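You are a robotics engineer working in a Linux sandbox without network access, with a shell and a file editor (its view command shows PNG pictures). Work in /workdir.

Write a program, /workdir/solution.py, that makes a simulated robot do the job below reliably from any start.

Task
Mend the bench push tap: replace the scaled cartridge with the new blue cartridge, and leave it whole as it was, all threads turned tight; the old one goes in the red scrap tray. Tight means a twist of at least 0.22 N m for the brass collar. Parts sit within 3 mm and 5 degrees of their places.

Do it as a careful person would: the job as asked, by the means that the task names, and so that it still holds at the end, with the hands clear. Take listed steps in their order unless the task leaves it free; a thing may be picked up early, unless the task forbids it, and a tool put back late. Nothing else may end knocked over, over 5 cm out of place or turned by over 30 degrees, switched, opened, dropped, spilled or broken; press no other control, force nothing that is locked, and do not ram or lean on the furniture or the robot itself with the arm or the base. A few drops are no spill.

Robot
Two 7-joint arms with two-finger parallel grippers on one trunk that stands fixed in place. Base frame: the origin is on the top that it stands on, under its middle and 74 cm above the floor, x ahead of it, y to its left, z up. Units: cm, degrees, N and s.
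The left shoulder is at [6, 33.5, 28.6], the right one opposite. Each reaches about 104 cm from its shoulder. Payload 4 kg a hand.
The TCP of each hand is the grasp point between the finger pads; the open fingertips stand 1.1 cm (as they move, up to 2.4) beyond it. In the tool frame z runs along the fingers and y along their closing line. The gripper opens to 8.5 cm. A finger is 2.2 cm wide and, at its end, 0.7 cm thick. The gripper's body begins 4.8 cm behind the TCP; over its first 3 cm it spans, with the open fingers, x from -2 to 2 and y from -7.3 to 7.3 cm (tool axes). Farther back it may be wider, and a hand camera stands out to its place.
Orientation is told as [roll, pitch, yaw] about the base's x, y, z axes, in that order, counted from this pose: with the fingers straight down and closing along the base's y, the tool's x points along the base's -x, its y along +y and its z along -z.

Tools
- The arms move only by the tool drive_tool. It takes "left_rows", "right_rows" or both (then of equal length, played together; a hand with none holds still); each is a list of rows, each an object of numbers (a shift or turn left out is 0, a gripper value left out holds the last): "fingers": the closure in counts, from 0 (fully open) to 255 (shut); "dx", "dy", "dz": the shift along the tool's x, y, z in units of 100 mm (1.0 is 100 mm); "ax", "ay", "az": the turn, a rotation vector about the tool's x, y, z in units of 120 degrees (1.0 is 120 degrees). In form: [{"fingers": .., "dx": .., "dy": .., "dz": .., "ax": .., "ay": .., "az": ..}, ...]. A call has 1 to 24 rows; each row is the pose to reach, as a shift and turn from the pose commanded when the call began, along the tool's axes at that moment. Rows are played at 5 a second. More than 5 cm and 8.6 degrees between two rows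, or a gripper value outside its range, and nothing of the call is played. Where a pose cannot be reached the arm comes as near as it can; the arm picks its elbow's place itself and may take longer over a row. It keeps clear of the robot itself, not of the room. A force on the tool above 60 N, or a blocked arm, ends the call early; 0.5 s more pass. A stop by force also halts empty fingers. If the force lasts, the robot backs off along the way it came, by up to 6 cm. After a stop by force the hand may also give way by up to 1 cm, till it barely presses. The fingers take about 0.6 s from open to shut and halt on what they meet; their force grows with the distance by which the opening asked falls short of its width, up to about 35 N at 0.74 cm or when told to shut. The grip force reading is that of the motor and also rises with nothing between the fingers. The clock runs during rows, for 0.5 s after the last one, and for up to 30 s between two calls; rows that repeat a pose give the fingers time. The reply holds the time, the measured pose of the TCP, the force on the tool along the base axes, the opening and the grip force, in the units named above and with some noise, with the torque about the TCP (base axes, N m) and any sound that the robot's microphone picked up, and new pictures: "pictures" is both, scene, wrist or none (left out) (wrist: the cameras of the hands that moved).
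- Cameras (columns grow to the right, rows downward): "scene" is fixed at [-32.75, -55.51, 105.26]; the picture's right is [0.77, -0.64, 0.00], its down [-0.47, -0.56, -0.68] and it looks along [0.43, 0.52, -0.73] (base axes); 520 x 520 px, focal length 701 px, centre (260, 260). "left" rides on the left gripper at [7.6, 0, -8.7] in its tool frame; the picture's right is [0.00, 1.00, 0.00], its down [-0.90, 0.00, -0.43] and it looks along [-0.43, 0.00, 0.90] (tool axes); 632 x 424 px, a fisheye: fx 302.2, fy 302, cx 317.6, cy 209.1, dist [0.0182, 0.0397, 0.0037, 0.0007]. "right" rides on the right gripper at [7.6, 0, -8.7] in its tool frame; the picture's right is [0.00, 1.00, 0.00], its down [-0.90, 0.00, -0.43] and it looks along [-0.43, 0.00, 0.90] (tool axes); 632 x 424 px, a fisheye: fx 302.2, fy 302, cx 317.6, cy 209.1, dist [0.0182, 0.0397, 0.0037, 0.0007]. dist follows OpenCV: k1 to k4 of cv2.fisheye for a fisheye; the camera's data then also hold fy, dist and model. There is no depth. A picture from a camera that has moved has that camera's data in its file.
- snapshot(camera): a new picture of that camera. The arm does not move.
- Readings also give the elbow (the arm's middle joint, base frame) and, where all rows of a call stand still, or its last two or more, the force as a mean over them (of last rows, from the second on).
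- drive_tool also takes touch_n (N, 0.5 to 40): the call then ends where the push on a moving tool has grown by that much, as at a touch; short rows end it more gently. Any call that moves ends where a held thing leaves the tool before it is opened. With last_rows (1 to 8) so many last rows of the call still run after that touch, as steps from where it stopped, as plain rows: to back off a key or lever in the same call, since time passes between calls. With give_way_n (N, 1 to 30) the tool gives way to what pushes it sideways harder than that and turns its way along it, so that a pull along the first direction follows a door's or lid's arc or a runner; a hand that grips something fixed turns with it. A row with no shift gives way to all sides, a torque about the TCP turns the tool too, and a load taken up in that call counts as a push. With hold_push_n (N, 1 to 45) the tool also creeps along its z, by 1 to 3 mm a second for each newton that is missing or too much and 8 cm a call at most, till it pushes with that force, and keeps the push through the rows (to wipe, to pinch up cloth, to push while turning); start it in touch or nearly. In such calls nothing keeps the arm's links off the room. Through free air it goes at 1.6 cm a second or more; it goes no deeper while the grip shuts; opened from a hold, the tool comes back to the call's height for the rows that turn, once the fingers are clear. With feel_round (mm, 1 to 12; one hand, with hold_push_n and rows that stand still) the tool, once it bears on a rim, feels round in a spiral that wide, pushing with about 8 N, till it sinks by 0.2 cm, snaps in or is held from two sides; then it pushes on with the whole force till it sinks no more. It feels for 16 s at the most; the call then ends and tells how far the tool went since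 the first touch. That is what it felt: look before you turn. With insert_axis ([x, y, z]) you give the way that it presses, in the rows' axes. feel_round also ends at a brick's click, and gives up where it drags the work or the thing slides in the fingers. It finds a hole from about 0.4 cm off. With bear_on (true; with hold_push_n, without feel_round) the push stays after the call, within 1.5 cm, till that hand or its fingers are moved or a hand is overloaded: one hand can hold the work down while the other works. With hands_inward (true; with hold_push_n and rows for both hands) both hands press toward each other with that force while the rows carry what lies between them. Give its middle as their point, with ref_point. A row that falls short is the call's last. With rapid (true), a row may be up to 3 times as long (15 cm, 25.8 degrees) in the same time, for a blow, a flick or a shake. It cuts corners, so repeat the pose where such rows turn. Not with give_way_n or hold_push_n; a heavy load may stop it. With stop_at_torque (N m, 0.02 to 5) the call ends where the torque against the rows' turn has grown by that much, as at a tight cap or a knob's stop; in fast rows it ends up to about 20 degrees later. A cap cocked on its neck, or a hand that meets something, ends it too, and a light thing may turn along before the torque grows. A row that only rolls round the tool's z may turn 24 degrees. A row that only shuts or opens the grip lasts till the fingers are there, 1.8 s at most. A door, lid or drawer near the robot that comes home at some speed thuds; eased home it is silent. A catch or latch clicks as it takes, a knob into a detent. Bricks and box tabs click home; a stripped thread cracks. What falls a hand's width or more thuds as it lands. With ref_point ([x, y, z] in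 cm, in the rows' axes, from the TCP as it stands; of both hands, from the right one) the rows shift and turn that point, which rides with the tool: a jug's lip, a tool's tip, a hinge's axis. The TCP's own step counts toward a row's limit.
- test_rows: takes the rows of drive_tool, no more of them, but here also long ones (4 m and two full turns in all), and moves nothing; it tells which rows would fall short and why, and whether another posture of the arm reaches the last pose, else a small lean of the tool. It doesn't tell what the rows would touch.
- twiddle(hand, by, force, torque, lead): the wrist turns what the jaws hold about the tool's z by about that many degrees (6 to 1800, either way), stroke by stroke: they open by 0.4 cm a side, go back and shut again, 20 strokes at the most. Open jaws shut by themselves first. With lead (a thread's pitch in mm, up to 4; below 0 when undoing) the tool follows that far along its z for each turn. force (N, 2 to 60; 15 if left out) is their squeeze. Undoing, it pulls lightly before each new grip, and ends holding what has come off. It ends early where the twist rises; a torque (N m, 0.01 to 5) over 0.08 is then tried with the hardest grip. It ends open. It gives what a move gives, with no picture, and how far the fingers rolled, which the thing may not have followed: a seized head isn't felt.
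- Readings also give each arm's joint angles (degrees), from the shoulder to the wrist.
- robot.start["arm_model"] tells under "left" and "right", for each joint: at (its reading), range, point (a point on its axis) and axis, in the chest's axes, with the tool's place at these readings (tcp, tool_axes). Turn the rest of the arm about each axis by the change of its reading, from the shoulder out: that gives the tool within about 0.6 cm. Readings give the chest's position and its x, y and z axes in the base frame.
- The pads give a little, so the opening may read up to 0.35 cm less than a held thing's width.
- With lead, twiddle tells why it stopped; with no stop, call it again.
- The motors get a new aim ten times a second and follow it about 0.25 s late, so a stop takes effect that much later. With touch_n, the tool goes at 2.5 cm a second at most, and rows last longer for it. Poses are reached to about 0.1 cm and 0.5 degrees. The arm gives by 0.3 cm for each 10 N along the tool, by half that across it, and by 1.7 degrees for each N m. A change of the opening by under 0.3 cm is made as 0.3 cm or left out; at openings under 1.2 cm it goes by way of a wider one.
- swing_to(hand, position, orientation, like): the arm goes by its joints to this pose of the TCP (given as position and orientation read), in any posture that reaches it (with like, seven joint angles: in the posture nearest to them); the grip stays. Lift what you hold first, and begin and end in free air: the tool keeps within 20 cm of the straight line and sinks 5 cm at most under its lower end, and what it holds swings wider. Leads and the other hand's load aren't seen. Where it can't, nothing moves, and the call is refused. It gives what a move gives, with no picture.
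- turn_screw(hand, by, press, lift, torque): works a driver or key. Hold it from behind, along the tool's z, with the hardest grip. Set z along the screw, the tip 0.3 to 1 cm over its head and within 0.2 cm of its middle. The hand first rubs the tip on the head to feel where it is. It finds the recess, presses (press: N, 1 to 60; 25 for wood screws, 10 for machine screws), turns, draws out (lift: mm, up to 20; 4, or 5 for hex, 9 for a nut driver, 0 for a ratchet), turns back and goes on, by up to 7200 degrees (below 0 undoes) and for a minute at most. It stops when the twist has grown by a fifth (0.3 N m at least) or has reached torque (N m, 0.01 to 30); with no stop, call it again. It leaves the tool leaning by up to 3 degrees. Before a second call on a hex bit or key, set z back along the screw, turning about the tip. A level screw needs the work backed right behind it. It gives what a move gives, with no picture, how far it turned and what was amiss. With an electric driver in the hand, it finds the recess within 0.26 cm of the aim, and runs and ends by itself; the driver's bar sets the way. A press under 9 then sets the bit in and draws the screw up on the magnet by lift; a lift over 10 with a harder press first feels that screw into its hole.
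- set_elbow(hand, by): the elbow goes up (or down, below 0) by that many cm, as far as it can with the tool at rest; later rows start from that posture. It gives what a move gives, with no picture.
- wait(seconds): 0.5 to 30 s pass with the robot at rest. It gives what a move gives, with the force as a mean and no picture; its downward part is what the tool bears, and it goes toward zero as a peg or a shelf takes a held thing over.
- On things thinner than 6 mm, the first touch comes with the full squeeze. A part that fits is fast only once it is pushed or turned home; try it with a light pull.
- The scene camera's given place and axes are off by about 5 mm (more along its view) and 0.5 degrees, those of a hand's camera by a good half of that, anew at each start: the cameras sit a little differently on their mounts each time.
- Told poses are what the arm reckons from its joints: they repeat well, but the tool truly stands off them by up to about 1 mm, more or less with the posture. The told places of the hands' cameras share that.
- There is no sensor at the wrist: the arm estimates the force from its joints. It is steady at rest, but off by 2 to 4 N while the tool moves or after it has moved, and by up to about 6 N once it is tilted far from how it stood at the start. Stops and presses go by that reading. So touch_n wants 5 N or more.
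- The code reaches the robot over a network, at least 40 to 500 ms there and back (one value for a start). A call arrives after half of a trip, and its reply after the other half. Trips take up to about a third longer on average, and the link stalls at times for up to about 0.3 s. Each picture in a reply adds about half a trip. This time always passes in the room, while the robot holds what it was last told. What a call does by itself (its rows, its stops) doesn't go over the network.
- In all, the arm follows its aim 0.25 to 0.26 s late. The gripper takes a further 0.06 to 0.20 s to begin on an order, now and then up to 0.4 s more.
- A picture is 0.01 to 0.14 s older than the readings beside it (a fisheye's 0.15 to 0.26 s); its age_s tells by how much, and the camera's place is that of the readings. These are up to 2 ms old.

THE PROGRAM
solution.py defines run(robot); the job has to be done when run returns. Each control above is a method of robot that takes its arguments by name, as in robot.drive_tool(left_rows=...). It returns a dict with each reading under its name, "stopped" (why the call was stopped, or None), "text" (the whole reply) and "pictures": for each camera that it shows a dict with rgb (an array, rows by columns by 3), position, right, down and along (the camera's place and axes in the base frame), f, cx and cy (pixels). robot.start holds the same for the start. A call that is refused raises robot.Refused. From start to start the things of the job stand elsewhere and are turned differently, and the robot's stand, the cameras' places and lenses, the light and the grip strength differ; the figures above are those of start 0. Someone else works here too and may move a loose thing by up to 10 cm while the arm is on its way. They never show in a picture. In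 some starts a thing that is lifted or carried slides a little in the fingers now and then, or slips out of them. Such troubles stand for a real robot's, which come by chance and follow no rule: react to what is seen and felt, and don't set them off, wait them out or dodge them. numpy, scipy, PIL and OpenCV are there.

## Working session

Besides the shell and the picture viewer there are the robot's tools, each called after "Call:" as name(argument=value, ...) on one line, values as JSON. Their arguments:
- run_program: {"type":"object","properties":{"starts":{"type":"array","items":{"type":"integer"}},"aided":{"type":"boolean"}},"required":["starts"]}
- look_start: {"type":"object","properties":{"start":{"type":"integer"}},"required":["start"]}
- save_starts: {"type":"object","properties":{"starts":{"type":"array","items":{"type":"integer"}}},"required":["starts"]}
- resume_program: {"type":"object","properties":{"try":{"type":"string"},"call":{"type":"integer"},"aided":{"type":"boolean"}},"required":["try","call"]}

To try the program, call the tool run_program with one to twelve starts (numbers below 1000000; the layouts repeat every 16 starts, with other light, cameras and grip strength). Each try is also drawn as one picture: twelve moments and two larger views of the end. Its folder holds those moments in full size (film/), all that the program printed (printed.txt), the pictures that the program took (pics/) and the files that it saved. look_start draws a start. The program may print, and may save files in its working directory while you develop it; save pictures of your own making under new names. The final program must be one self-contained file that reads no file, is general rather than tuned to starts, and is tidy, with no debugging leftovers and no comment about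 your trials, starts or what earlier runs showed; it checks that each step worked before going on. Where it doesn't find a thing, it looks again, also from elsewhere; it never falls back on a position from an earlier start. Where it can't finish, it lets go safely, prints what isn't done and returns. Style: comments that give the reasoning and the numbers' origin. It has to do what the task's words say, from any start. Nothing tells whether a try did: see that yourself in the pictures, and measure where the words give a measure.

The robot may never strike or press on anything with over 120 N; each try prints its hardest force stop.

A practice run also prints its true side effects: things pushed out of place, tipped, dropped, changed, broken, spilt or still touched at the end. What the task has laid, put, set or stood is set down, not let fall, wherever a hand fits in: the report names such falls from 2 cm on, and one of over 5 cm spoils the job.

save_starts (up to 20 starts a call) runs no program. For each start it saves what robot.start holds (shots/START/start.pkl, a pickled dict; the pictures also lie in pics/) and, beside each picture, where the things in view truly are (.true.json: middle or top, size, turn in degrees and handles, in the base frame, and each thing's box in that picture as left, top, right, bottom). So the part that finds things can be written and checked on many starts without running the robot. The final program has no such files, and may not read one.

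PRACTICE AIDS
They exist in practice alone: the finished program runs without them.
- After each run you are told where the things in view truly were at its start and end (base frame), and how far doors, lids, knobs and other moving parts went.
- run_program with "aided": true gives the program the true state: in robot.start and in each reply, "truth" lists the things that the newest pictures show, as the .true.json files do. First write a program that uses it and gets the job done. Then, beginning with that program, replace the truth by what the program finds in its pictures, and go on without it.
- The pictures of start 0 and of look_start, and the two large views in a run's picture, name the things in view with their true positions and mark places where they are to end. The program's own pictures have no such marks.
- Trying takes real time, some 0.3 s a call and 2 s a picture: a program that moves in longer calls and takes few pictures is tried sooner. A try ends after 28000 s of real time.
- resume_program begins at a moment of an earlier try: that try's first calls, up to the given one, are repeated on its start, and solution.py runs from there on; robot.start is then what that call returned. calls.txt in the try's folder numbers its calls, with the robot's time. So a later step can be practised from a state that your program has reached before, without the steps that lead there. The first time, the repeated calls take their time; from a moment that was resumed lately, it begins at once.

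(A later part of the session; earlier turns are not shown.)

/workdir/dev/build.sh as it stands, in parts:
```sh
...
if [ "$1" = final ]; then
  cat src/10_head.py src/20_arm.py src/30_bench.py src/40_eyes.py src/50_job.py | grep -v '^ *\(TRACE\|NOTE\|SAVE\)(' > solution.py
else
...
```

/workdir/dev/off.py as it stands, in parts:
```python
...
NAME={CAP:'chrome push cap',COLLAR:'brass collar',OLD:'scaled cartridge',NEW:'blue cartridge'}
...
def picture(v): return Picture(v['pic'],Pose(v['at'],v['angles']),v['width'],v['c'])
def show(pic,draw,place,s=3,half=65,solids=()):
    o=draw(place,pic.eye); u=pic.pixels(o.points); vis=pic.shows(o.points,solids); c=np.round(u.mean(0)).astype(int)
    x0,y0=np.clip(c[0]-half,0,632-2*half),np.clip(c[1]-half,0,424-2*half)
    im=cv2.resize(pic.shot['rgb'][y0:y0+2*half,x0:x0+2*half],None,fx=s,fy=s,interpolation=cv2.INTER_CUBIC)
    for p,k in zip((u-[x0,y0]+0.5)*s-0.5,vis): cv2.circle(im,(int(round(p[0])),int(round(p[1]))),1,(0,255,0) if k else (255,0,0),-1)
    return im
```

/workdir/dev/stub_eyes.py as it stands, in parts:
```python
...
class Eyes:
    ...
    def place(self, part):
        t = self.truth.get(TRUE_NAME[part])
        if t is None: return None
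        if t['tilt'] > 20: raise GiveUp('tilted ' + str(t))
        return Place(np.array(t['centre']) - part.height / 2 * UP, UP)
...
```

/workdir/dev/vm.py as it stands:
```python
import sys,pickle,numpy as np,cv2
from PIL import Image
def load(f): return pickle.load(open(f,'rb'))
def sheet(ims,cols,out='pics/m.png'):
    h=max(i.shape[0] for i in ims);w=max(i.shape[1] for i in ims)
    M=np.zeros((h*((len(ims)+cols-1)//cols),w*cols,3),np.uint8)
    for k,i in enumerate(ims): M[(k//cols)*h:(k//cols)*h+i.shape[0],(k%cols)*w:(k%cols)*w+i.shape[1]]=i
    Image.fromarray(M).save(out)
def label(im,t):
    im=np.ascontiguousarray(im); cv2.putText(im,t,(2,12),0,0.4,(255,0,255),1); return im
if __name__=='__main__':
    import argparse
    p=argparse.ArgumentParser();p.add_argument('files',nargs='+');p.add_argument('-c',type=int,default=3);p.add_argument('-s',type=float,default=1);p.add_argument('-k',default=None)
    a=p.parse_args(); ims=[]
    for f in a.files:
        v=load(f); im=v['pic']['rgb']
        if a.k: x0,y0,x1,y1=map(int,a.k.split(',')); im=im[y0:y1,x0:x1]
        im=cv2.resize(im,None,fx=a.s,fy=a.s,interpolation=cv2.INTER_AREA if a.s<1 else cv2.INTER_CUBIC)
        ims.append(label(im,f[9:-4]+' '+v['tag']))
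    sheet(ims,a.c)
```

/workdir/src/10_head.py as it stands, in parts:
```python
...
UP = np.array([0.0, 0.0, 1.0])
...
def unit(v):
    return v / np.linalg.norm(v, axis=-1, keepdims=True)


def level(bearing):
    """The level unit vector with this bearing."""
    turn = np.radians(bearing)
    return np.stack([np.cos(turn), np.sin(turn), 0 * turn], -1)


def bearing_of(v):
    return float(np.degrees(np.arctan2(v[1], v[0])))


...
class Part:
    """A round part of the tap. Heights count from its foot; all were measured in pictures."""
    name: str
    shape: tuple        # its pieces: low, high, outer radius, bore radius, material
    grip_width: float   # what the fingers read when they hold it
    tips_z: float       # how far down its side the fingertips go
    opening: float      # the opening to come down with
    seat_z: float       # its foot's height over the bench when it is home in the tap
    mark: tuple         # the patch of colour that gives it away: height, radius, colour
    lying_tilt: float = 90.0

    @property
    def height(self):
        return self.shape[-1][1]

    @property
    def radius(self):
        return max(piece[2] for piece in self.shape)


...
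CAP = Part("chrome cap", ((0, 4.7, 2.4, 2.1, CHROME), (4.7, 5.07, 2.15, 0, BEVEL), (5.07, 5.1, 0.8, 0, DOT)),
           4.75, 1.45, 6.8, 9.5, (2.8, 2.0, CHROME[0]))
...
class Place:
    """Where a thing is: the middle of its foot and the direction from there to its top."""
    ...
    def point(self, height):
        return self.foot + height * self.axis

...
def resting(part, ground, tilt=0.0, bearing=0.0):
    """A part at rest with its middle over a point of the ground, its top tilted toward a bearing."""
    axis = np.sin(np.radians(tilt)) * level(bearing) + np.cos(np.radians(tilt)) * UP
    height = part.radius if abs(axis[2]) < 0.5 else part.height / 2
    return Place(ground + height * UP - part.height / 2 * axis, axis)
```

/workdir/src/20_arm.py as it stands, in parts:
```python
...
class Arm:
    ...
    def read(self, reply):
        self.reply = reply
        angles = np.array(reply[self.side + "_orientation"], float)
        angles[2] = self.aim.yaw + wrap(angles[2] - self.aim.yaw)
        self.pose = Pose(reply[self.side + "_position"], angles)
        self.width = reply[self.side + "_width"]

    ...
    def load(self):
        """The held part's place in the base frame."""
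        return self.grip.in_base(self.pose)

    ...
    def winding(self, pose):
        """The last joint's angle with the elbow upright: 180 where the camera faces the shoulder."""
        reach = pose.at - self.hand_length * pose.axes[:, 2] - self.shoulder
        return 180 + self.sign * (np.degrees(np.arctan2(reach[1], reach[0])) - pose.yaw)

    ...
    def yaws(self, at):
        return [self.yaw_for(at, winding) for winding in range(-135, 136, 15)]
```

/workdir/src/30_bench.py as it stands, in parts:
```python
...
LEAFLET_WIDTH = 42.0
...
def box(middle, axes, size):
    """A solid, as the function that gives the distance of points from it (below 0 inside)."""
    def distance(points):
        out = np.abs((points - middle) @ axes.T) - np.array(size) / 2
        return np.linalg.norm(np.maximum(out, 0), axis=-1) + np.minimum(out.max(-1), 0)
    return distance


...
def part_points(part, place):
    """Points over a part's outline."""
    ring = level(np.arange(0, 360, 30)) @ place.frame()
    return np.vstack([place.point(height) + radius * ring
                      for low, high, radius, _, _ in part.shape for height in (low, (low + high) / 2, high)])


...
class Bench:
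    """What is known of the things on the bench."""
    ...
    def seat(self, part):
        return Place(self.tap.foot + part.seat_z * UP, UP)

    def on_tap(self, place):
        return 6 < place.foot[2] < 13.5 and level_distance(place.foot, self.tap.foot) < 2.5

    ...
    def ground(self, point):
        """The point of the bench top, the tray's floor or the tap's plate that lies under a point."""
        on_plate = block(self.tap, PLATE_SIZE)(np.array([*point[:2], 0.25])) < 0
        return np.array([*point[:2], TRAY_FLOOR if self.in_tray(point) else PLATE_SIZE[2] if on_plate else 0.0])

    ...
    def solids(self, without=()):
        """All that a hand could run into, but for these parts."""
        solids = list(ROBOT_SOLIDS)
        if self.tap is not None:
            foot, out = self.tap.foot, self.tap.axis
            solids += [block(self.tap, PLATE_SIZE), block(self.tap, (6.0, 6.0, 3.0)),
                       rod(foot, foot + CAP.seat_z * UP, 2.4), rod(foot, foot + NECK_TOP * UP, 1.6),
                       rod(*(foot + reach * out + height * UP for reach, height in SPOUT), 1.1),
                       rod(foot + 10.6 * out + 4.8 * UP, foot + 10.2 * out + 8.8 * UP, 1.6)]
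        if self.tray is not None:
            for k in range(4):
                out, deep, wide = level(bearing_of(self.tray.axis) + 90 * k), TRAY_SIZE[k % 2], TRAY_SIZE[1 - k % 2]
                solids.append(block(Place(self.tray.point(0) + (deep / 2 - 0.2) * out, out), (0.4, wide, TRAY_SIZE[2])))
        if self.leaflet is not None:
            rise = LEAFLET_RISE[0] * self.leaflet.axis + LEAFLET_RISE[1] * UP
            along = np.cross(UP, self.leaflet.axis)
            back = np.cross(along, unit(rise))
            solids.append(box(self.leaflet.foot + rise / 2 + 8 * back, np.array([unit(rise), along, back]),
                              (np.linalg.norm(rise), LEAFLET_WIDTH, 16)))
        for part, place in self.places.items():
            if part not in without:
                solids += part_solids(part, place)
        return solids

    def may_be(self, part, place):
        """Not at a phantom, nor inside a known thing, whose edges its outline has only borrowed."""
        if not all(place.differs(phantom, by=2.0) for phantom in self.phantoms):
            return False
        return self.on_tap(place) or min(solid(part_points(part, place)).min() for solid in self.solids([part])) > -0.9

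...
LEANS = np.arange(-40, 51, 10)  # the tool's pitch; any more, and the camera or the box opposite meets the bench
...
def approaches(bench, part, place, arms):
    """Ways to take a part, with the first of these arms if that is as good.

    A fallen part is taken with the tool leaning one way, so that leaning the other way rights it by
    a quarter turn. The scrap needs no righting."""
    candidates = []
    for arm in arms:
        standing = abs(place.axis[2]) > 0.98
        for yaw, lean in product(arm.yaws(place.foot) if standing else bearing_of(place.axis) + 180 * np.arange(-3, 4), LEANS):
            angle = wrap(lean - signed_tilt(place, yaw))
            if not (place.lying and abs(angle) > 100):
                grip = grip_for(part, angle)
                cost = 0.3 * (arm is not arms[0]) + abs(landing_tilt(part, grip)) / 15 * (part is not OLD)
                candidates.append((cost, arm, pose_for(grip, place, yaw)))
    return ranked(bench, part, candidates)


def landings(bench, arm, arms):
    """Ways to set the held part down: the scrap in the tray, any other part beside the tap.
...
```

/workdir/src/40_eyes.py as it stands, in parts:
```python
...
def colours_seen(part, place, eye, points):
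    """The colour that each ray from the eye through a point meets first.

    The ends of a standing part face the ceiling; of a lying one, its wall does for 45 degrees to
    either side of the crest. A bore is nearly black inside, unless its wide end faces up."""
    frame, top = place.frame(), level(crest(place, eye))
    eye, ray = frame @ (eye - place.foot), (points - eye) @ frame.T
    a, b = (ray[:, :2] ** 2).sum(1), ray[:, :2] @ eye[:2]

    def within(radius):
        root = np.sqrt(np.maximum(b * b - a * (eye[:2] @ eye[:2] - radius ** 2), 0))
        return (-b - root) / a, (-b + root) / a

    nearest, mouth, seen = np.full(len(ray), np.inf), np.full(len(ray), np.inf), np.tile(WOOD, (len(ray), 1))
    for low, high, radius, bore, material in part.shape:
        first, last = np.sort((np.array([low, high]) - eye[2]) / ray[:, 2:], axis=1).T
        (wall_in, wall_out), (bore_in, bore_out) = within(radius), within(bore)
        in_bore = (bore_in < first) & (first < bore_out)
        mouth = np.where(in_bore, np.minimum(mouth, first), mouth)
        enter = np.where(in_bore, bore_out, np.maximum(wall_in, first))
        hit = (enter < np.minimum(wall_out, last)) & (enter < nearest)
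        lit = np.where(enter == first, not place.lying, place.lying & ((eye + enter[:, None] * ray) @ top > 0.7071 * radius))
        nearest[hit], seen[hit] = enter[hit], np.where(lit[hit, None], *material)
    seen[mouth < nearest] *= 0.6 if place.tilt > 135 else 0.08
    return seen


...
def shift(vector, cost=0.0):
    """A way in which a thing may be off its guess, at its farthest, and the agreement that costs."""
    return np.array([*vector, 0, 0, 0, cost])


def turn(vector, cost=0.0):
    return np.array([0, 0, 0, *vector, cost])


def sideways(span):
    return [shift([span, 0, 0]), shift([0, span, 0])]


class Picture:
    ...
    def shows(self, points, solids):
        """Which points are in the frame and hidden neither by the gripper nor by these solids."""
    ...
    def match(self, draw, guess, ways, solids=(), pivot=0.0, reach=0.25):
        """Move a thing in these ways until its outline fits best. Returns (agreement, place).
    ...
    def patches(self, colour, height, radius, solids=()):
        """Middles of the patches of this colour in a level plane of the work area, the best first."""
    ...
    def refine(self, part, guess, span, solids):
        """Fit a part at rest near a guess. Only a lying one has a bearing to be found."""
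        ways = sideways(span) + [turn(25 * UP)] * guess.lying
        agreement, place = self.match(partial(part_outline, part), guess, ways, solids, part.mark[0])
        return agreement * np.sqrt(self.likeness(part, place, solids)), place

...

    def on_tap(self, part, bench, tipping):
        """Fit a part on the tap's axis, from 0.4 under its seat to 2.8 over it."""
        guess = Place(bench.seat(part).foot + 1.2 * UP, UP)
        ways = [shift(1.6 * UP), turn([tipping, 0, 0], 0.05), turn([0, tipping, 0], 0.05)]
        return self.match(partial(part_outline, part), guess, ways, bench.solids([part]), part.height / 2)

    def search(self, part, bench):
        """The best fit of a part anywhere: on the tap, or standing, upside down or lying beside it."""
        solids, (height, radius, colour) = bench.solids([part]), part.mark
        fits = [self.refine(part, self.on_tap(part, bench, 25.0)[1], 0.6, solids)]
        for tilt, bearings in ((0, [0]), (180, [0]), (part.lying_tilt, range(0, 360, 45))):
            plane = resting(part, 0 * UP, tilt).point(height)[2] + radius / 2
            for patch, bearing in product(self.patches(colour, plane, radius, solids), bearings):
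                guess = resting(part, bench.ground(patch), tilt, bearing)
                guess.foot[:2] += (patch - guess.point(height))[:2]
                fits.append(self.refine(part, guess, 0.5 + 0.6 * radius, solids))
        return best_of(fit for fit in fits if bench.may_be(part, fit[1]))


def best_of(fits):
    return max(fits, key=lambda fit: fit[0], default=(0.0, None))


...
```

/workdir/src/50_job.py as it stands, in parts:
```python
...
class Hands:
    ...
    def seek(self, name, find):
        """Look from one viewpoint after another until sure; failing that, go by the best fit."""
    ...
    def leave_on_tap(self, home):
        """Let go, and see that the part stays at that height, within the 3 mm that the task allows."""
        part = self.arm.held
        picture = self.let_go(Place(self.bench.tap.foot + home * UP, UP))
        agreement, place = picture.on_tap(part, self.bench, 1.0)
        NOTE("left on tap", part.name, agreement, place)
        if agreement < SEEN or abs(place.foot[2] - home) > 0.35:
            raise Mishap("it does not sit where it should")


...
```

View /workdir/pics/m.png

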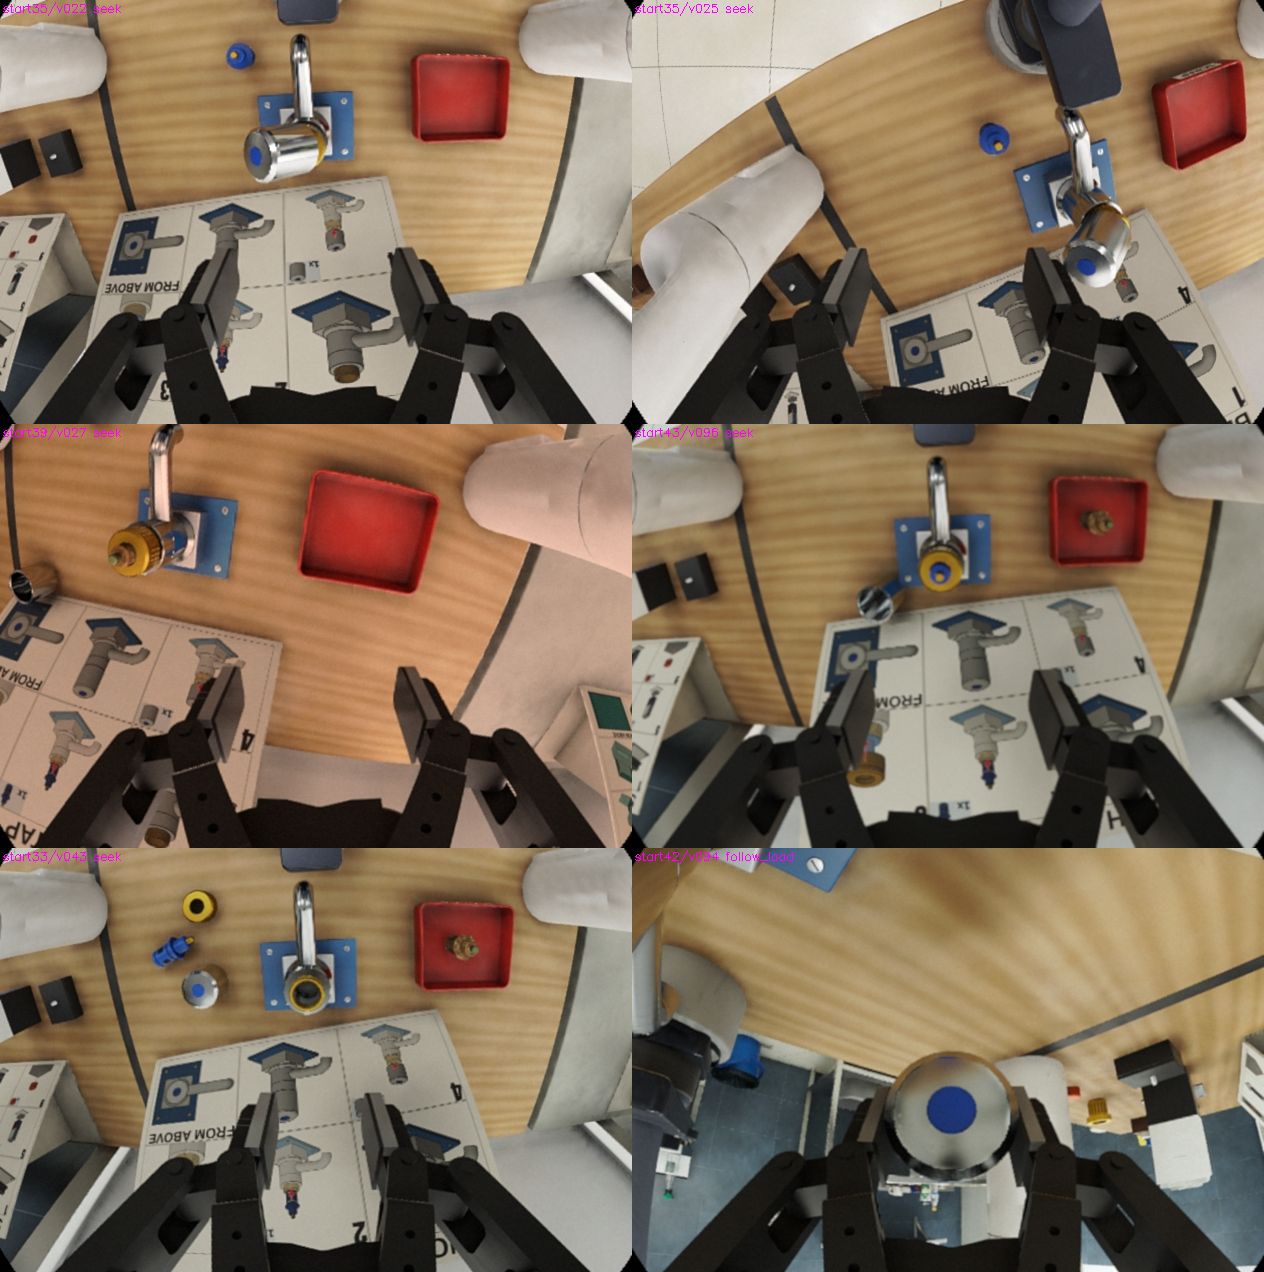

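```bash
cd /workdir; for s in 33 39 42 43; do echo "$s: $(tail -45 runs/024_start$s/calls.txt | grep -c test_rows) test_rows; $(grep calibrated runs/024_start$s/log.txt | tail -1 | grep -o '<.*')"; done; grep note runs/024_start43/log.txt | tail -12 | cut -c9-100; cat > dev/plan.py <<'E'
exec(open('dev/off.py').read())
class R: start=pickle.load(open('shots/0/start.pkl','rb'))
ARMS=[Arm(R,'left'),Arm(R,'right')]
def bench(leaf,b):
    B=Bench(); B.tap=Place(np.array([19,-1,0.]),level(180.)); B.tray=Place(np.array([15,19,0.]),level(-87.)); B.leaflet=Place(np.array([*leaf,0.]),level(float(b))); return B
def st(x,y,z=0.): return Place(np.array([x,y,z],float),UP)
def opts(o,n=5):
    o=list(islice(o,60)); print(len(o),[(round(c,1),a.side,p.at.round(1).tolist(),p.angles.round().tolist(),round(a.winding(p))) for c,a,p in o[:n]])
E
```

```text
33: 5 test_rows; <[19.04, -1.03, 0.0] t90 b180> <[26.92, -4.62, 0.0] t90 b8>
39: 12 test_rows; <[18.98, -1.07, 0.0] t90 b180> <[30.75, -8.12, 0.0] t90 b-0>
42: 41 test_rows; <[19.09, -1.01, 0.0] t90 b179> <[29.29, 3.25, 0.0] t90 b-2>
43: 11 test_rows; <[18.91, -1.0, 0.0] t90 b180> <[26.33, 2.38, 0.0] t90 b5>
still chrome cap 0.24 <[27.54, -15.89, 0.0] t0 b0>
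take the chrome cap left [27.35, -15.91, 3.71] [0.0, -10.0, 8.22]
still chrome cap 0.23 <[27.61, -15.95, 0.0] t0 b0>
tray shows 0.0
still chrome cap 0.14 <[25.95, -16.17, 0.0] t0 b0>
seek chrome cap 0.23 <[19.37, -1.14, 9.14] t10 b165>
seek chrome cap 0.35 <[24.78, -11.81, 2.4] t90 b106>
seek chrome cap 0.23 <[11.61, -27.37, 2.4] t90 b1>
seek chrome cap 0.23 <[25.94, -1.01, 0.0] t0 b0>
seek chrome cap 0.19 <[23.67, 20.69, 0.0] t0 b0>
seek chrome cap 0.23 <[23.9, -9.41, 5.1] t180 b0>
seek chrome cap 0.19 <[13.52, -23.53, 0.0] t0 b0>
```

```bash
cd /workdir; cat > /tmp/p1.py <<'E'
exec(open('dev/plan.py').read())
print('33'); B=bench((26.92,-4.62),8); B.places={CAP:st(19,-14.1),COLLAR:st(9,-14.1),OLD:st(15,18,.4)}
ax=np.sin(np.radians(84))*level(110.)+np.cos(np.radians(84))*UP
opts(approaches(B,NEW,Place(np.array([15.07,-21.08,1.22]),ax),ARMS))
del B.places[CAP]; opts(approaches(B,NEW,Place(np.array([15.07,-21.08,1.22]),ax),ARMS))
print('39'); B=bench((30.75,-8.12),0); B.places={NEW:st(5.7,-14.3),COLLAR:B.seat(COLLAR),OLD:B.seat(OLD)}
opts(approaches(B,CAP,st(27.78,-23.48),ARMS))
opts(approaches(B,CAP,Place(np.array([27.78,-23.48,5.1]),-UP),ARMS))
print('42'); B=bench((29.29,3.25),-2); B.places={NEW:B.seat(NEW),COLLAR:B.seat(COLLAR),OLD:st(15,18,.4)}
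a=ARMS[0]; a.held=CAP; a.grip=Place(np.array([-2.55,0,3.07]),np.array([np.sin(np.radians(51)),0,-np.cos(np.radians(51))]))
opts(landings(B,a,ARMS),12)
E
python /tmp/p1.py; tail -3 runs/024_start42/log.txt | cut -c1-200; grep -n "take\|note set" runs/024_start39/log.txt | tail -3; tail -14 runs/024_start39/calls.txt | tr '\n' ';'
```

```text
33
0 []
0 []
39
52 [(np.float64(-1.6), 'left', [27.6, -23.5, 3.7], [0.0, -10.0, 6.0], 100), (np.float64(-1.4), 'left', [27.6, -23.4, 3.7], [0.0, -10.0, -9.0], 115), (np.float64(-1.3), 'left', [27.4, -23.5, 3.8], [0.0, -20.0, 6.0], 95), (np.float64(-1.1), 'left', [27.4, -23.5, 3.8], [0.0, 20.0, 186.0], -85), (np.float64(-1.1), 'left', [27.4, -23.4, 3.8], [0.0, -20.0, -9.0], 110)]
52 [(np.float64(5.6), 'left', [27.1, -23.4, 3.8], [0.0, -40.0, -9.0], 101), (np.float64(6.3), 'left', [26.9, -23.3, 3.6], [0.0, 50.0, 171.0], -84), (np.float64(6.5), 'left', [27.1, -23.2, 3.8], [0.0, -40.0, -24.0], 118), (np.float64(7.0), 'left', [27.0, -23.1, 3.6], [0.0, 50.0, 156.0], -67), (np.float64(7.6), 'left', [27.1, -22.9, 3.6], [0.0, 50.0, 141.0], -47)]
42
60 [(np.float64(0.3), 'left', [18.3, -13.8, 3.9], [0.0, 50.0, 165.0], -90), (np.float64(0.3), 'left', [18.3, -14.0, 3.9], [0.0, 50.0, 180.0], -104), (np.float64(0.4), 'left', [18.3, -14.2, 3.9], [0.0, 50.0, 195.0], -116), (np.float64(0.3), 'left', [16.3, -14.0, 3.9], [0.0, 50.0, 178.0], -104), (np.float64(0.4), 'left', [16.3, -14.2, 3.9], [0.0, 50.0, 193.0], -117), (np.float64(0.5), 'left', [16.3, -13.8, 3.9], [0.0, 50.0, 163.0], -90), (np.float64(0.2), 'left', [15.6, -14.4, 3.9], [0.0, 50.0, -34.0], 150), (np.float64(0.3), 'left', [14.3, -13.9, 3.9], [0.0, 50.0, 176.0], -104), (np.float64(0.4), 'left', [14.3, -14.1, 3.9], [0.0, 50.0, 191.0], -117), (np.float64(0.4), 'left', [14.4, -14.3, 3.9], [0.0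, 50.0, 206.0], -128), (np.float64(0.3), 'left', [17.3, -14.8, 3.9], [0.0, 50.0, 164.0], -89), (np.float64(0.3), 'left', [17.3, -15.0, 3.9], [0.0, 50.0, 179.0], -103)]
 988.5 l fingers 8.5 [15.87, -13.53, 3.19] [-0.1, -39.7, 221.1] F [-1.2, 0.6, 0.1] Tz -0.13 w 8.53 g 0.1 j7 -23.1 ez 49.91  
 994.0 l play  [29.44, 41.29, 42.65] [0.5, -6.4, 133.0] F [0.1, 0.4, -1.6] Tz 0.02 w 8.53 g 0.1 j7 26.4 ez 66.69  
 995.3 l play  [32.12, 52.18, 44.71] [0.3, 0.4, 115.5] F [-0.6, -0.9, -1.2] Tz 0.04 w 8.53 g 0.0 j7 50.8 ez 61.31  
64:   note take the chrome cap left [19.02, -1.12, 13.3] [0.0, 0.0, 50.91]
79:   note set the chrome cap down left [18.9, -14.11, 3.83] [0.0, -1.13, 45.5]
106:   note take the chrome cap left [27.59, -23.5, 3.71] [0.0, -10.0, 6.07]
123 230.3 s wait;124 230.5 s snapshot;125 236.4 s test_rows;126 239.7 s drive_tool;127 240.9 s wait;128 241.0 s snapshot;129 244.7 s test_rows;130 245.6 s drive_tool;131 251.3 s drive_tool;132 252.7 s drive_tool;133 253.9 s wait;134 254.0 s snapshot;135 270.9 s drive_tool;136 272.1 s drive_tool;
```

```bash
cd /workdir; grep "note\|shot" runs/024_start39/log.txt | tail -5 | cut -c1-100; cat > dev/off2.py <<'E'
exec(open('dev/off.py').read())
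import re
def new_run(d):
    """shots of a run of the new job, with truth and a bench"""
    V=[pickle.load(open(f,'rb')) for f in sorted(glob.glob(d+'/v*.pkl'))]
    m=re.findall(r'calibrated.*<\[(.*?), (.*?), .*b(-?\d+)>\n',open(d+'/log.txt').read())
    for k,v in enumerate(V):
        v['T']={t['name']:t for t in v['truth'] or []}; v['c']=v['cal']; v['id']=f'{d[5:8]}.{d[14:]} {k+1}'
        v['leaf']=m and m[-1]
    return V
def bench_of(v,part):
    b=Bench(); b.tap=Place(np.array([19,-1,0.]),level(180.)); b.tray=Place(np.array([15,19,0.]),level(-87.))
    x,y,be=map(float,v['leaf']); b.leaflet=Place(np.array([x,y,0]),level(be))
    for p in NAME:
        t=v['T'].get(NAME[p])
        if t and t['tilt']<5 and p is not part and v['held']!=p.name: b.places[p]=Place(np.array(t['centre'])-p.height/2*UP,UP)
    return b
E
cat > /tmp/p2.py <<'E'
exec(open('dev/off2.py').read())
ims=[];up=[]
for d in sorted(glob.glob('runs/02[024]_start*')):
    for v in new_run(d):
        t=v['T'].get('chrome push cap')
        if not t or not v['leaf'] or v['held']=='chrome cap' or v['tag']=='survey' or not 2<t['centre'][2]<4 or not v['c'].any(): continue
        if 10<t['tilt']<165: continue
        if t['tilt']<10 and np.random.rand()>0.15: continue
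        b=bench_of(v,CAP); pic=picture(v); g=np.array(t['centre'][:2]+[0.]); S=b.solids([CAP])
        U=resting(CAP,g,0); I=resting(CAP,g,180)
        if pic.shows(part_points(CAP,U),S).mean()<0.7: continue
        u,pu=pic.refine(CAP,U,0.6,S); i,pi=pic.refine(CAP,I,0.6,S)
        dot=pic.match(dot_outline,Place(pu.point(CAP.height),UP),sideways(0.4),S)[0]
        if t['tilt']>90: print(v['id'],t['tilt'],'up %.2f inv %.2f dot %.2f'%(u,i,dot)); ims.append(label(show(pic,partial(part_outline,CAP),pi,2,55),v['id'])[:,:])
        else: up.append((round(dot,2),round(u,2),round(i,2),v['id']))
print(len(up),sorted(up)[:8],np.median([u[0] for u in up]))
sheet(ims[:18],6)
E
python /tmp/p2.py 2>&1 | sed 's/np.float64//g'
```

```text
   shot 31 seek {'blue': ([5.7, -14.3, 3.2], 0), 'brass': ([19.0, -1.0, 10.7], 0), 'chrome': ([27.7,
   note seek chrome cap 0.06 <[19.12, -0.99, 10.04] t1 b27>
   note take the chrome cap left [27.59, -23.5, 3.71] [0.0, -10.0, 6.07]
   shot 32 grasp {'blue': ([5.7, -14.3, 3.2], 0), 'chrome': ([27.7, -23.3, 2.6], 180)}
   note still chrome cap 0.3 <[29.01, -25.75, 2.4] t90 b110>
024.39 25 180 up 0.19 inv 0.16 dot 0.04
024.39 26 180 up 0.26 inv 0.25 dot 0.01
024.39 27 180 up 0.23 inv 0.19 dot 0.16
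024.39 28 180 up 0.19 inv 0.18 dot 0.07
024.39 29 180 up 0.02 inv 0.02 dot 0.02
024.39 32 180 up 0.18 inv 0.22 dot 0.03
024.43 75 180 up 0.43 inv 0.36 dot 0.02
024.43 76 180 up 0.37 inv 0.43 dot 0.04
024.43 77 180 up 0.26 inv 0.44 dot 0.02
024.43 85 171 up 0.17 inv 0.21 dot 0.05
024.43 86 171 up 0.21 inv 0.16 dot 0.02
024.43 87 171 up 0.24 inv 0.25 dot 0.09
024.43 88 171 up 0.21 inv 0.16 dot 0.08
024.43 91 171 up 0.17 inv 0.24 dot 0.02
024.43 93 171 up 0.16 inv 0.18 dot 0.06
024.43 94 171 up 0.17 inv 0.19 dot 0.06
024.43 95 171 up 0.11 inv 0.22 dot 0.03
024.43 96 171 up 0.21 inv 0.16 dot 0.03
024.43 97 171 up 0.24 inv 0.26 dot 0.07
024.43 98 171 up 0.20 inv 0.16 dot 0.12
024.43 101 171 up 0.15 inv 0.23 dot 0.02
89 [((0.0), (0.07), (0.07), '022.5 36'), ((0.4), (0.56), (0.22), '024.37 32'), ((0.48), (0.49), (0.18), '024.42 42'), ((0.48), (0.51), (0.13), '022.9 39'), ((0.55), (0.48), (0.12), '022.9 38'), ((0.56), (0.62), (0.19), '022.13 57'), ((0.57), (0.72), (0.26), '020.0 32'), ((0.59), (0.63), (0.23), '024.42 28')] 1.0
```

View /workdir/pics/m.png

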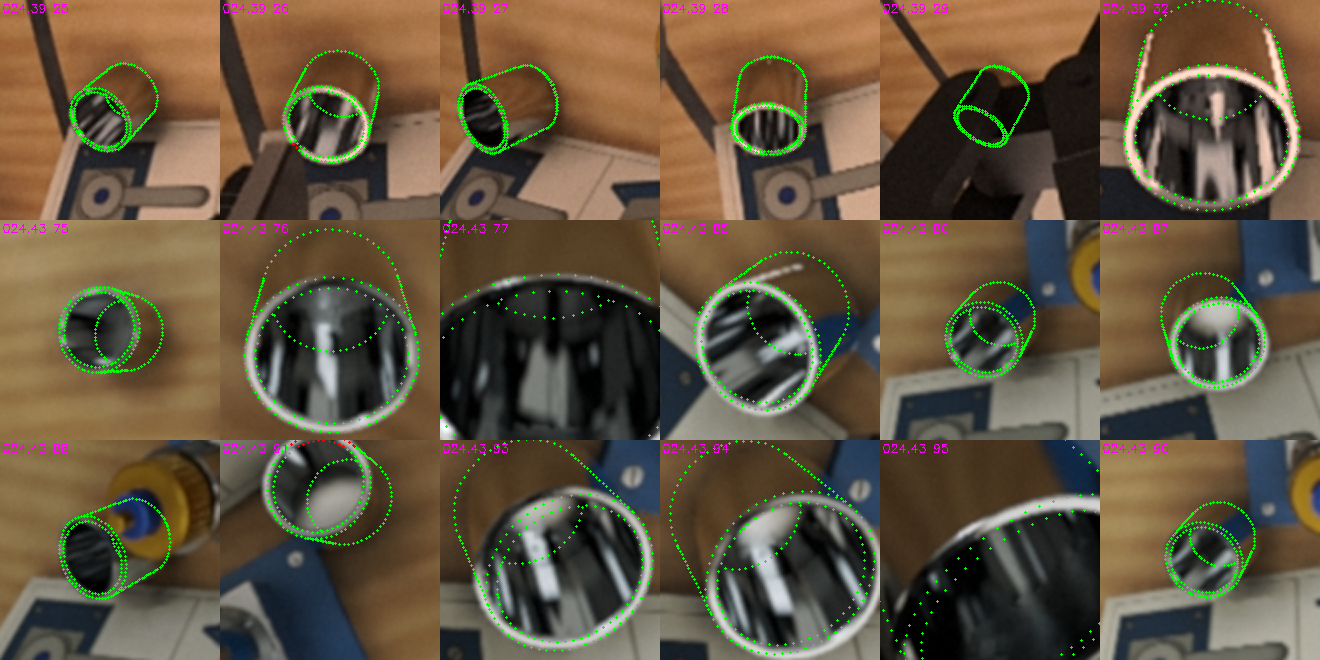

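```bash
cd /workdir; cat > dev/sub.py <<'E'
def sub(p,*pairs):
    s=open(p).read()
    for a,b in pairs:
        assert s.count(a)==1,(p,a,s.count(a))
        s=s.replace(a,b)
    open(p,'w').write(s)
def cut(p,a,b,new):
    s=open(p).read(); i=s.index(a); j=s.index(b,i+1); open(p,'w').write(s[:i]+new+s[j:])
E
python - <<'E'
exec(open('dev/sub.py').read())
sub('src/40_eyes.py',('''    seen[mouth < nearest] *= 0.6 if place.tilt > 135 else 0.08
''','''    seen[mouth < nearest] = np.multiply(part.shape[0][4][0], INSIDE[0] if place.tilt > 135 else INSIDE[1])
'''))
E
cat > /tmp/p3.py <<'E'
exec(open('dev/off2.py').read())
J=[]
for d in sorted(glob.glob('runs/02[024]_start*')):
    for v in new_run(d):
      for P in (CAP,COLLAR):
        t=v['T'].get(NAME[P])
        if not t or not v['leaf'] or v['held']==P.name or v['tag']=='survey' or not t['centre'][2]<4 or not v['c'].any(): continue
        if 10<t['tilt']<165 or t['tilt']<10 and (P is CAP or np.random.rand()>0.04): continue
        b=bench_of(v,P); pic=picture(v); g=np.array(t['centre'][:2]+[0.]); S=b.solids([P])
        if pic.shows(part_points(P,resting(P,g,0)),S).mean()<0.7: continue
        J.append((P,t['tilt']>90,pic,g,S))
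for INSIDE in ((0.25,0.06),(0.4,0.06),(0.55,0.06)):
    R={}
    for P,inv,pic,g,S in J: R.setdefault((P.name,inv),[]).append([pic.refine(P,resting(P,g,t),0.6,S)[0] for t in (0,180)])
    for k,r in R.items():
        r=np.array(r); right=r[:,int(k[1])]; print(INSIDE,k,len(r),'right',np.percentile(right,[0,20,50]),'margin',np.percentile(right-r[:,1-int(k[1])],[0,20,50]))
E
python /tmp/p3.py
```

```text
(0.25, 0.06) ('brass collar', False) 20 right [0.42 0.48 0.57] margin [0.09 0.19 0.26]
(0.25, 0.06) ('chrome cap', True) 25 right [0.03 0.24 0.33] margin [0.01 0.08 0.15]
(0.25, 0.06) ('brass collar', True) 8 right [0.29 0.35 0.42] margin [-0.    0.08  0.18]
(0.4, 0.06) ('brass collar', False) 20 right [0.42 0.48 0.57] margin [0.01 0.1  0.18]
(0.4, 0.06) ('chrome cap', True) 25 right [0.03 0.24 0.36] margin [0.01 0.11 0.18]
(0.4, 0.06) ('brass collar', True) 8 right [0.36 0.42 0.47] margin [0.07 0.14 0.25]
(0.55, 0.06) ('brass collar', False) 20 right [0.42 0.48 0.57] margin [-0.06  0.03  0.09]
(0.55, 0.06) ('chrome cap', True) 25 right [0.02 0.23 0.38] margin [0.01 0.08 0.17]
(0.55, 0.06) ('brass collar', True) 8 right [0.41 0.44 0.5 ] margin [0.11 0.16 0.28]
```

```bash
cd /workdir; python - <<'E'
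exec(open('dev/sub.py').read())
sub('src/40_eyes.py',('''np.multiply(part.shape[0][4][0], INSIDE[0] if place.tilt > 135 else INSIDE[1])''','''np.multiply(part.shape[0][4][0], 0.33 if place.tilt > 135 else 0.06)'''),
('''A bore is nearly black inside, unless its wide end faces up."""''','''A bore is nearly black inside, or dim if its wide end faces up."""'''),
('''        """Fit a part on the tap's axis, from 0.4 under its seat to 2.8 over it."""''','''        """Fit a part with its foot on the tap's axis, from 0.4 under its seat to 2.8 over it."""'''),
('''        return self.match(partial(part_outline, part), guess, ways, bench.solids([part]), part.height / 2)
''','''        return self.match(partial(part_outline, part), guess, ways, bench.solids([part]), reach=0.25 + tipping / 200)
'''),
('''        fits = [self.refine(part, self.on_tap(part, bench, 25.0)[1], 0.6, solids)]
''','''        # A cap that falls on the tap may hang on the stem, tipped by 45 degrees.
        fits = [self.refine(part, self.on_tap(part, bench, tipping)[1], 0.6, solids) for tipping in (15.0, 50.0)]
'''),
('''                fits.append(self.refine(part, guess, 0.5 + 0.6 * radius, solids))
''','''                agreement, place = self.refine(part, guess, 0.5 + 0.6 * radius, solids)
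                if part is CAP and tilt == 0:   # but for the dot, its two ends look much alike
                    dot = Place(place.point(CAP.height), UP)
                    agreement = min(agreement, self.match(dot_outline, dot, sideways(0.4))[0])
                fits.append((agreement, place))
'''))
sub('src/30_bench.py',('''            solids.append(box(self.leaflet.foot + rise / 2 + 8 * back, np.array([unit(rise), along, back]),
                              (np.linalg.norm(rise), LEAFLET_WIDTH, 16)))''','''            solids.append(box(self.leaflet.foot + 8 * back, np.array([unit(rise), along, back]),
                              (2 * np.linalg.norm(rise), LEAFLET_WIDTH, 16)))'''))
E
cat > /tmp/p4.py <<'E'
exec(open('dev/off2.py').read())
import time
def f(pl): return None if pl is None else (pl.foot.round(1).tolist(),round(pl.tilt),round(bearing_of(pl.axis)))
for d in sorted(glob.glob('runs/02[024]_start*')):
    for v in new_run(d):
      if v['tag']!='seek' or not v['leaf'] or not v['c'].any(): continue
      log=open(d+'/log.txt').read(); m=re.search(r'shot %s seek.*\n +note seek (\w+ \w+) (\S+)'%v['id'].split()[1],log)
      P=[p for p in NAME if m and p.name==m.group(1)]
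      if not P: continue
      P=P[0]; t=v['T'].get(NAME[P])
      if not t or not (t['centre'][2]>8 or P is CAP and t['tilt']>160 and t['centre'][2]>0): continue
      b=bench_of(v,P); q,pl=picture(v).search(P,b)
      print(v['id'],P.name,t['centre'],t['tilt'],'old',m.group(2),'new %.2f'%q,f(pl),'err %.1f'%np.linalg.norm(pl.point(P.height/2)-t['centre']))
E
python /tmp/p4.py
```

```text
020.10 28 brass collar [19.0, -1.0, 11.1] 0 old 0.5 new 0.51 ([19.0, -1.0, 10.2], 2, 0) err 0.2
022.11 33 scaled cartridge [18.9, -1.0, 10.6] 0 old 0.62 new 0.65 ([19.0, -1.0, 7.5], 2, 72) err 0.1
024.33 33 scaled cartridge [19.0, -1.0, 10.6] 0 old 0.63 new 0.64 ([19.0, -1.0, 7.0], 2, 72) err 0.4
024.35 22 chrome cap [18.8, -3.1, 13.0] 43 old 0.29 new 0.48 ([19.3, -1.1, 11.3], 51, -98) err 0.2
024.35 23 chrome cap [18.8, -3.1, 13.0] 43 old 0.12 new 0.29 ([20.0, -1.4, 12.4], 52, -114) err 1.0
024.35 24 chrome cap [18.8, -3.1, 13.0] 43 old 0.23 new 0.23 ([24.7, -15.1, 2.4], 90, 167) err 15.9
024.35 25 chrome cap [18.8, -3.1, 13.0] 43 old 0.23 new 0.36 ([18.9, -1.0, 10.6], 45, -87) err 0.7
024.35 26 chrome cap [18.8, -3.1, 13.0] 43 old 0.01 new 0.05 ([19.2, -1.5, 10.4], 7, -135) err 1.4
024.35 27 chrome cap [18.8, -3.1, 13.0] 43 old 0.15 new 0.62 ([19.0, -1.1, 9.2], 33, -95) err 1.8
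024.35 28 chrome cap [18.8, -3.1, 13.0] 43 old 0.19 new 0.17 ([18.9, -1.0, 12.8], 6, 112) err 3.3
024.37 48 blue cartridge [19.0, -1.0, 10.6] 0 old 0.54 new 0.55 ([19.0, -1.0, 7.4], 2, -31) err 0.1
024.38 65 brass collar [19.0, -1.0, 11.1] 0 old 0.6 new 0.61 ([19.0, -1.0, 10.4], 8, 171) err 0.4
024.39 21 chrome cap [19.0, -1.0, 12.2] 0 old 0.47 new 0.50 ([19.0, -1.0, 11.1], 7, 180) err 1.5
024.39 25 chrome cap [27.7, -23.3, 2.6] 180 old 0.19 new 0.35 ([27.7, -23.2, 5.1], 180, 0) err 0.1
024.39 26 chrome cap [27.7, -23.3, 2.6] 180 old 0.26 new 0.15 ([29.2, -22.3, 5.1], 180, 0) err 1.8
024.39 27 chrome cap [27.7, -23.3, 2.6] 180 old 0.12 new 0.15 ([19.6, -0.5, 5.6], 180, 0) err 24.2
024.39 28 chrome cap [27.7, -23.3, 2.6] 180 old 0.18 new 0.18 ([15.5, -5.6, 2.9], 90, -1) err 20.1
024.39 29 chrome cap [27.7, -23.3, 2.6] 180 old 0.14 new 0.14 ([28.7, 3.5, 0.0], 0, 0) err 26.8
024.39 30 chrome cap [27.7, -23.3, 2.6] 180 old 0.13 new 0.13 ([17.9, -27.3, 2.4], 90, -180) err 13.0
024.39 31 chrome cap [27.7, -23.3, 2.6] 180 old 0.06 new 0.13 ([20.0, 4.4, 2.9], 90, -153) err 28.4
024.40 21 chrome cap [19.0, -1.0, 12.2] 0 old 0.33 new 0.35 ([19.0, -1.0, 12.2], 10, 164) err 2.5
024.40 22 chrome cap [19.0, -1.0, 12.2] 0 old 0.63 new 0.63 ([19.0, -1.0, 9.5], 2, 117) err 0.2
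024.40 26 chrome cap [19.0, -1.0, 12.2] 0 old 0.33 new 0.37 ([19.0, -1.0, 12.3], 10, 164) err 2.7
024.40 27 chrome cap [19.0, -1.0, 12.2] 0 old 0.64 new 0.63 ([19.0, -1.0, 9.5], 2, 101) err 0.2
024.41 21 chrome cap [19.0, -1.0, 12.2] 0 old 0.44 new 0.51 ([19.0, -1.0, 11.1], 7, 156) err 1.5
024.41 46 scaled cartridge [19.0, -1.0, 10.6] 0 old 0.58 new 0.59 ([19.0, -1.0, 7.5], 1, -153) err 0.1
024.43 75 chrome cap [9.0, -13.0, 2.6] 180 old 0.43 new 0.67 ([9.0, -12.9, 5.1], 180, 0) err 0.1
024.43 86 chrome cap [24.0, -9.1, 2.7] 171 old 0.23 new 0.17 ([18.9, -1.0, 10.0], 8, 167) err 13.9
024.43 87 chrome cap [24.0, -9.1, 2.7] 171 old 0.19 new 0.17 ([18.9, -1.0, 8.5], 12, -121) err 12.5
024.43 88 chrome cap [24.0, -9.1, 2.7] 171 old 0.25 new 0.25 ([15.2, -27.4, 2.4], 90, 179) err 21.5
024.43 89 chrome cap [24.0, -9.1, 2.7] 171 old 0.26 new 0.26 ([19.1, -1.0, 10.5], 32, -154) err 13.9
024.43 90 chrome cap [24.0, -9.1, 2.7] 171 old 0.2 new 0.14 ([18.1, 0.2, 8.5], 58, 33) err 13.3
024.43 91 chrome cap [24.0, -9.1, 2.7] 171 old 0.24 new 0.38 ([23.9, -9.4, 5.1], 180, 0) err 0.3
024.43 92 chrome cap [24.0, -9.1, 2.7] 171 old 0.21 new 0.21 ([14.4, -23.7, 0.0], 0, 0) err 17.4
024.43 96 chrome cap [24.0, -9.1, 2.7] 171 old 0.23 new 0.19 ([19.0, -1.0, 9.3], 6, 169) err 13.4
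024.43 97 chrome cap [24.0, -9.1, 2.7] 171 old 0.35 new 0.42 ([24.0, -9.4, 5.1], 180, 0) err 0.4
024.43 98 chrome cap [24.0, -9.1, 2.7] 171 old 0.23 new 0.23 ([11.6, -27.4, 2.4], 90, 1) err 20.7
024.43 99 chrome cap [24.0, -9.1, 2.7] 171 old 0.23 new 0.25 ([19.0, -0.9, 10.8], 34, -153) err 14.1
024.43 100 chrome cap [24.0, -9.1, 2.7] 171 old 0.19 new 0.20 ([24.9, -0.5, 5.1], 180, 0) err 8.6
024.43 101 chrome cap [24.0, -9.1, 2.7] 171 old 0.23 new 0.37 ([23.9, -9.4, 5.1], 180, 0) err 0.3
024.43 102 chrome cap [24.0, -9.1, 2.7] 171 old 0.19 new 0.19 ([13.5, -23.5, 0.0], 0, 0) err 17.8
```

```bash
cd /workdir; python - <<'E'
exec(open('dev/sub.py').read())
cut('src/40_eyes.py','    def on_tap(self, part, bench, tipping):','def best_of(fits):','''    def on_tap(self, part, bench):
        """Fit a part's height on the tap's axis, from 0.4 under its seat to 2.8 over it."""
        guess = Place(bench.seat(part).foot + 1.2 * UP, UP)
        return self.match(partial(part_outline, part), guess, [shift(1.6 * UP)], bench.solids([part]))

    def search(self, part, bench):
        """The best fit of a part anywhere: on the tap, or standing, upside down or lying beside it."""
        solids, (height, radius, colour) = bench.solids([part]), part.mark
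        # What falls on the tap drops nearly home, or hangs half tipped on the cartridge's stem.
        seat = bench.seat(part).foot
        guesses = [Place(seat + 0.3 * UP, UP)] + [Place(seat + 1.6 * UP, tilted(43, way)) for way in range(0, 360, 45)]
        fits = [self.refine(part, guess, 0.6, solids) for guess in guesses]
        for tilt, bearings in ((0, [0]), (180, [0]), (part.lying_tilt, range(0, 360, 45))):
            plane = resting(part, 0 * UP, tilt).point(height)[2] + radius / 2
            for patch, bearing in product(self.patches(colour, plane, radius, solids), bearings):
                guess = resting(part, bench.ground(patch), tilt, bearing)
                guess.foot[:2] += (patch - guess.point(height))[:2]
                agreement, place = self.refine(part, guess, 0.5 + 0.6 * radius, solids)
                if part is CAP and tilt == 0:   # but for the dot, its two ends look much alike
                    dot = Place(place.point(CAP.height), UP)
                    agreement = min(agreement, self.match(dot_outline, dot, sideways(0.4))[0])
                fits.append((agreement, place))
        return best_of(fit for fit in fits if bench.may_be(part, fit[1]))


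''')
sub('src/40_eyes.py',('''Only a lying one has a bearing to be found."""
        ways = sideways(span) + [turn(25 * UP)] * guess.lying''','''Only a tipped one has a bearing to be found."""
        ways = sideways(span) + [turn(25 * UP)] * (not guess.standing)'''))
sub('src/10_head.py',('''def bearing_of(v):''','''def tilted(tilt, bearing):
    """The unit vector that leans from the vertical toward a bearing."""
    return np.sin(np.radians(tilt)) * level(bearing) + np.cos(np.radians(tilt)) * UP


def bearing_of(v):'''),
('''    axis = np.sin(np.radians(tilt)) * level(bearing) + np.cos(np.radians(tilt)) * UP
''','''    axis = tilted(tilt, bearing)
'''),
('''    @property
    def lying(self):''','''    @property
    def standing(self):
        """On either end."""
        return not 10 < self.tilt < 170

    @property
    def lying(self):'''))
sub('src/30_bench.py',('''        standing = abs(place.axis[2]) > 0.98
        for yaw, lean in product(arm.yaws(place.foot) if standing else bearing_of(place.axis) + 180 * np.arange(-3, 4), LEANS):
''','''        yaws = arm.yaws(place.foot) if place.standing else bearing_of(place.axis) + 180 * np.arange(-3, 4)
        for yaw, lean in product(yaws, LEANS):
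'''))
sub('src/50_job.py',("picture.on_tap(part, self.bench, 1.0)","picture.on_tap(part, self.bench)"))
E
python /tmp/p4.py | awk '$9!=180 && $8!=180 && $8!=171' | cut -c1-130
```

```text
020.10 28 brass collar [19.0, -1.0, 11.1] 0 old 0.5 new 0.56 ([19.2, -1.0, 9.9], 0, 0) err 0.2
022.11 33 scaled cartridge [18.9, -1.0, 10.6] 0 old 0.62 new 0.65 ([19.0, -0.9, 7.7], 0, 0) err 0.3
024.33 33 scaled cartridge [19.0, -1.0, 10.6] 0 old 0.63 new 0.64 ([18.8, -0.9, 7.7], 0, 0) err 0.3
024.35 22 chrome cap [18.8, -3.1, 13.0] 43 old 0.29 new 0.39 ([19.0, -1.4, 11.1], 43, -96) err 0.1
024.35 23 chrome cap [18.8, -3.1, 13.0] 43 old 0.12 new 0.51 ([19.3, -1.4, 11.1], 43, -103) err 0.1
024.35 24 chrome cap [18.8, -3.1, 13.0] 43 old 0.23 new 0.23 ([24.7, -15.1, 2.4], 90, 167) err 15.9
024.35 25 chrome cap [18.8, -3.1, 13.0] 43 old 0.23 new 0.40 ([18.8, -1.4, 11.1], 43, -95) err 0.1
024.35 26 chrome cap [18.8, -3.1, 13.0] 43 old 0.01 new 0.05 ([19.1, -1.5, 11.1], 43, -130) err 0.8
024.35 27 chrome cap [18.8, -3.1, 13.0] 43 old 0.15 new 0.58 ([18.3, -1.3, 11.1], 43, -86) err 0.4
024.35 28 chrome cap [18.8, -3.1, 13.0] 43 old 0.19 new 0.19 ([19.2, -0.9, 9.8], 0, 0) err 2.3
024.37 48 blue cartridge [19.0, -1.0, 10.6] 0 old 0.54 new 0.55 ([19.0, -1.1, 7.7], 0, 0) err 0.3
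024.38 65 brass collar [19.0, -1.0, 11.1] 0 old 0.6 new 0.57 ([18.9, -1.0, 9.9], 0, 0) err 0.2
024.39 21 chrome cap [19.0, -1.0, 12.2] 0 old 0.47 new 0.46 ([18.9, -1.1, 9.8], 0, 0) err 0.2
024.40 21 chrome cap [19.0, -1.0, 12.2] 0 old 0.33 new 0.33 ([18.9, -0.9, 9.8], 0, 0) err 0.2
024.40 22 chrome cap [19.0, -1.0, 12.2] 0 old 0.63 new 0.64 ([18.9, -1.1, 9.8], 0, 0) err 0.2
024.40 26 chrome cap [19.0, -1.0, 12.2] 0 old 0.33 new 0.33 ([18.9, -0.9, 9.8], 0, 0) err 0.2
024.40 27 chrome cap [19.0, -1.0, 12.2] 0 old 0.64 new 0.64 ([18.9, -1.0, 9.8], 0, 0) err 0.2
024.41 21 chrome cap [19.0, -1.0, 12.2] 0 old 0.44 new 0.44 ([18.9, -0.9, 9.8], 0, 0) err 0.2
024.41 46 scaled cartridge [19.0, -1.0, 10.6] 0 old 0.58 new 0.61 ([18.8, -1.0, 7.7], 0, 0) err 0.3
```

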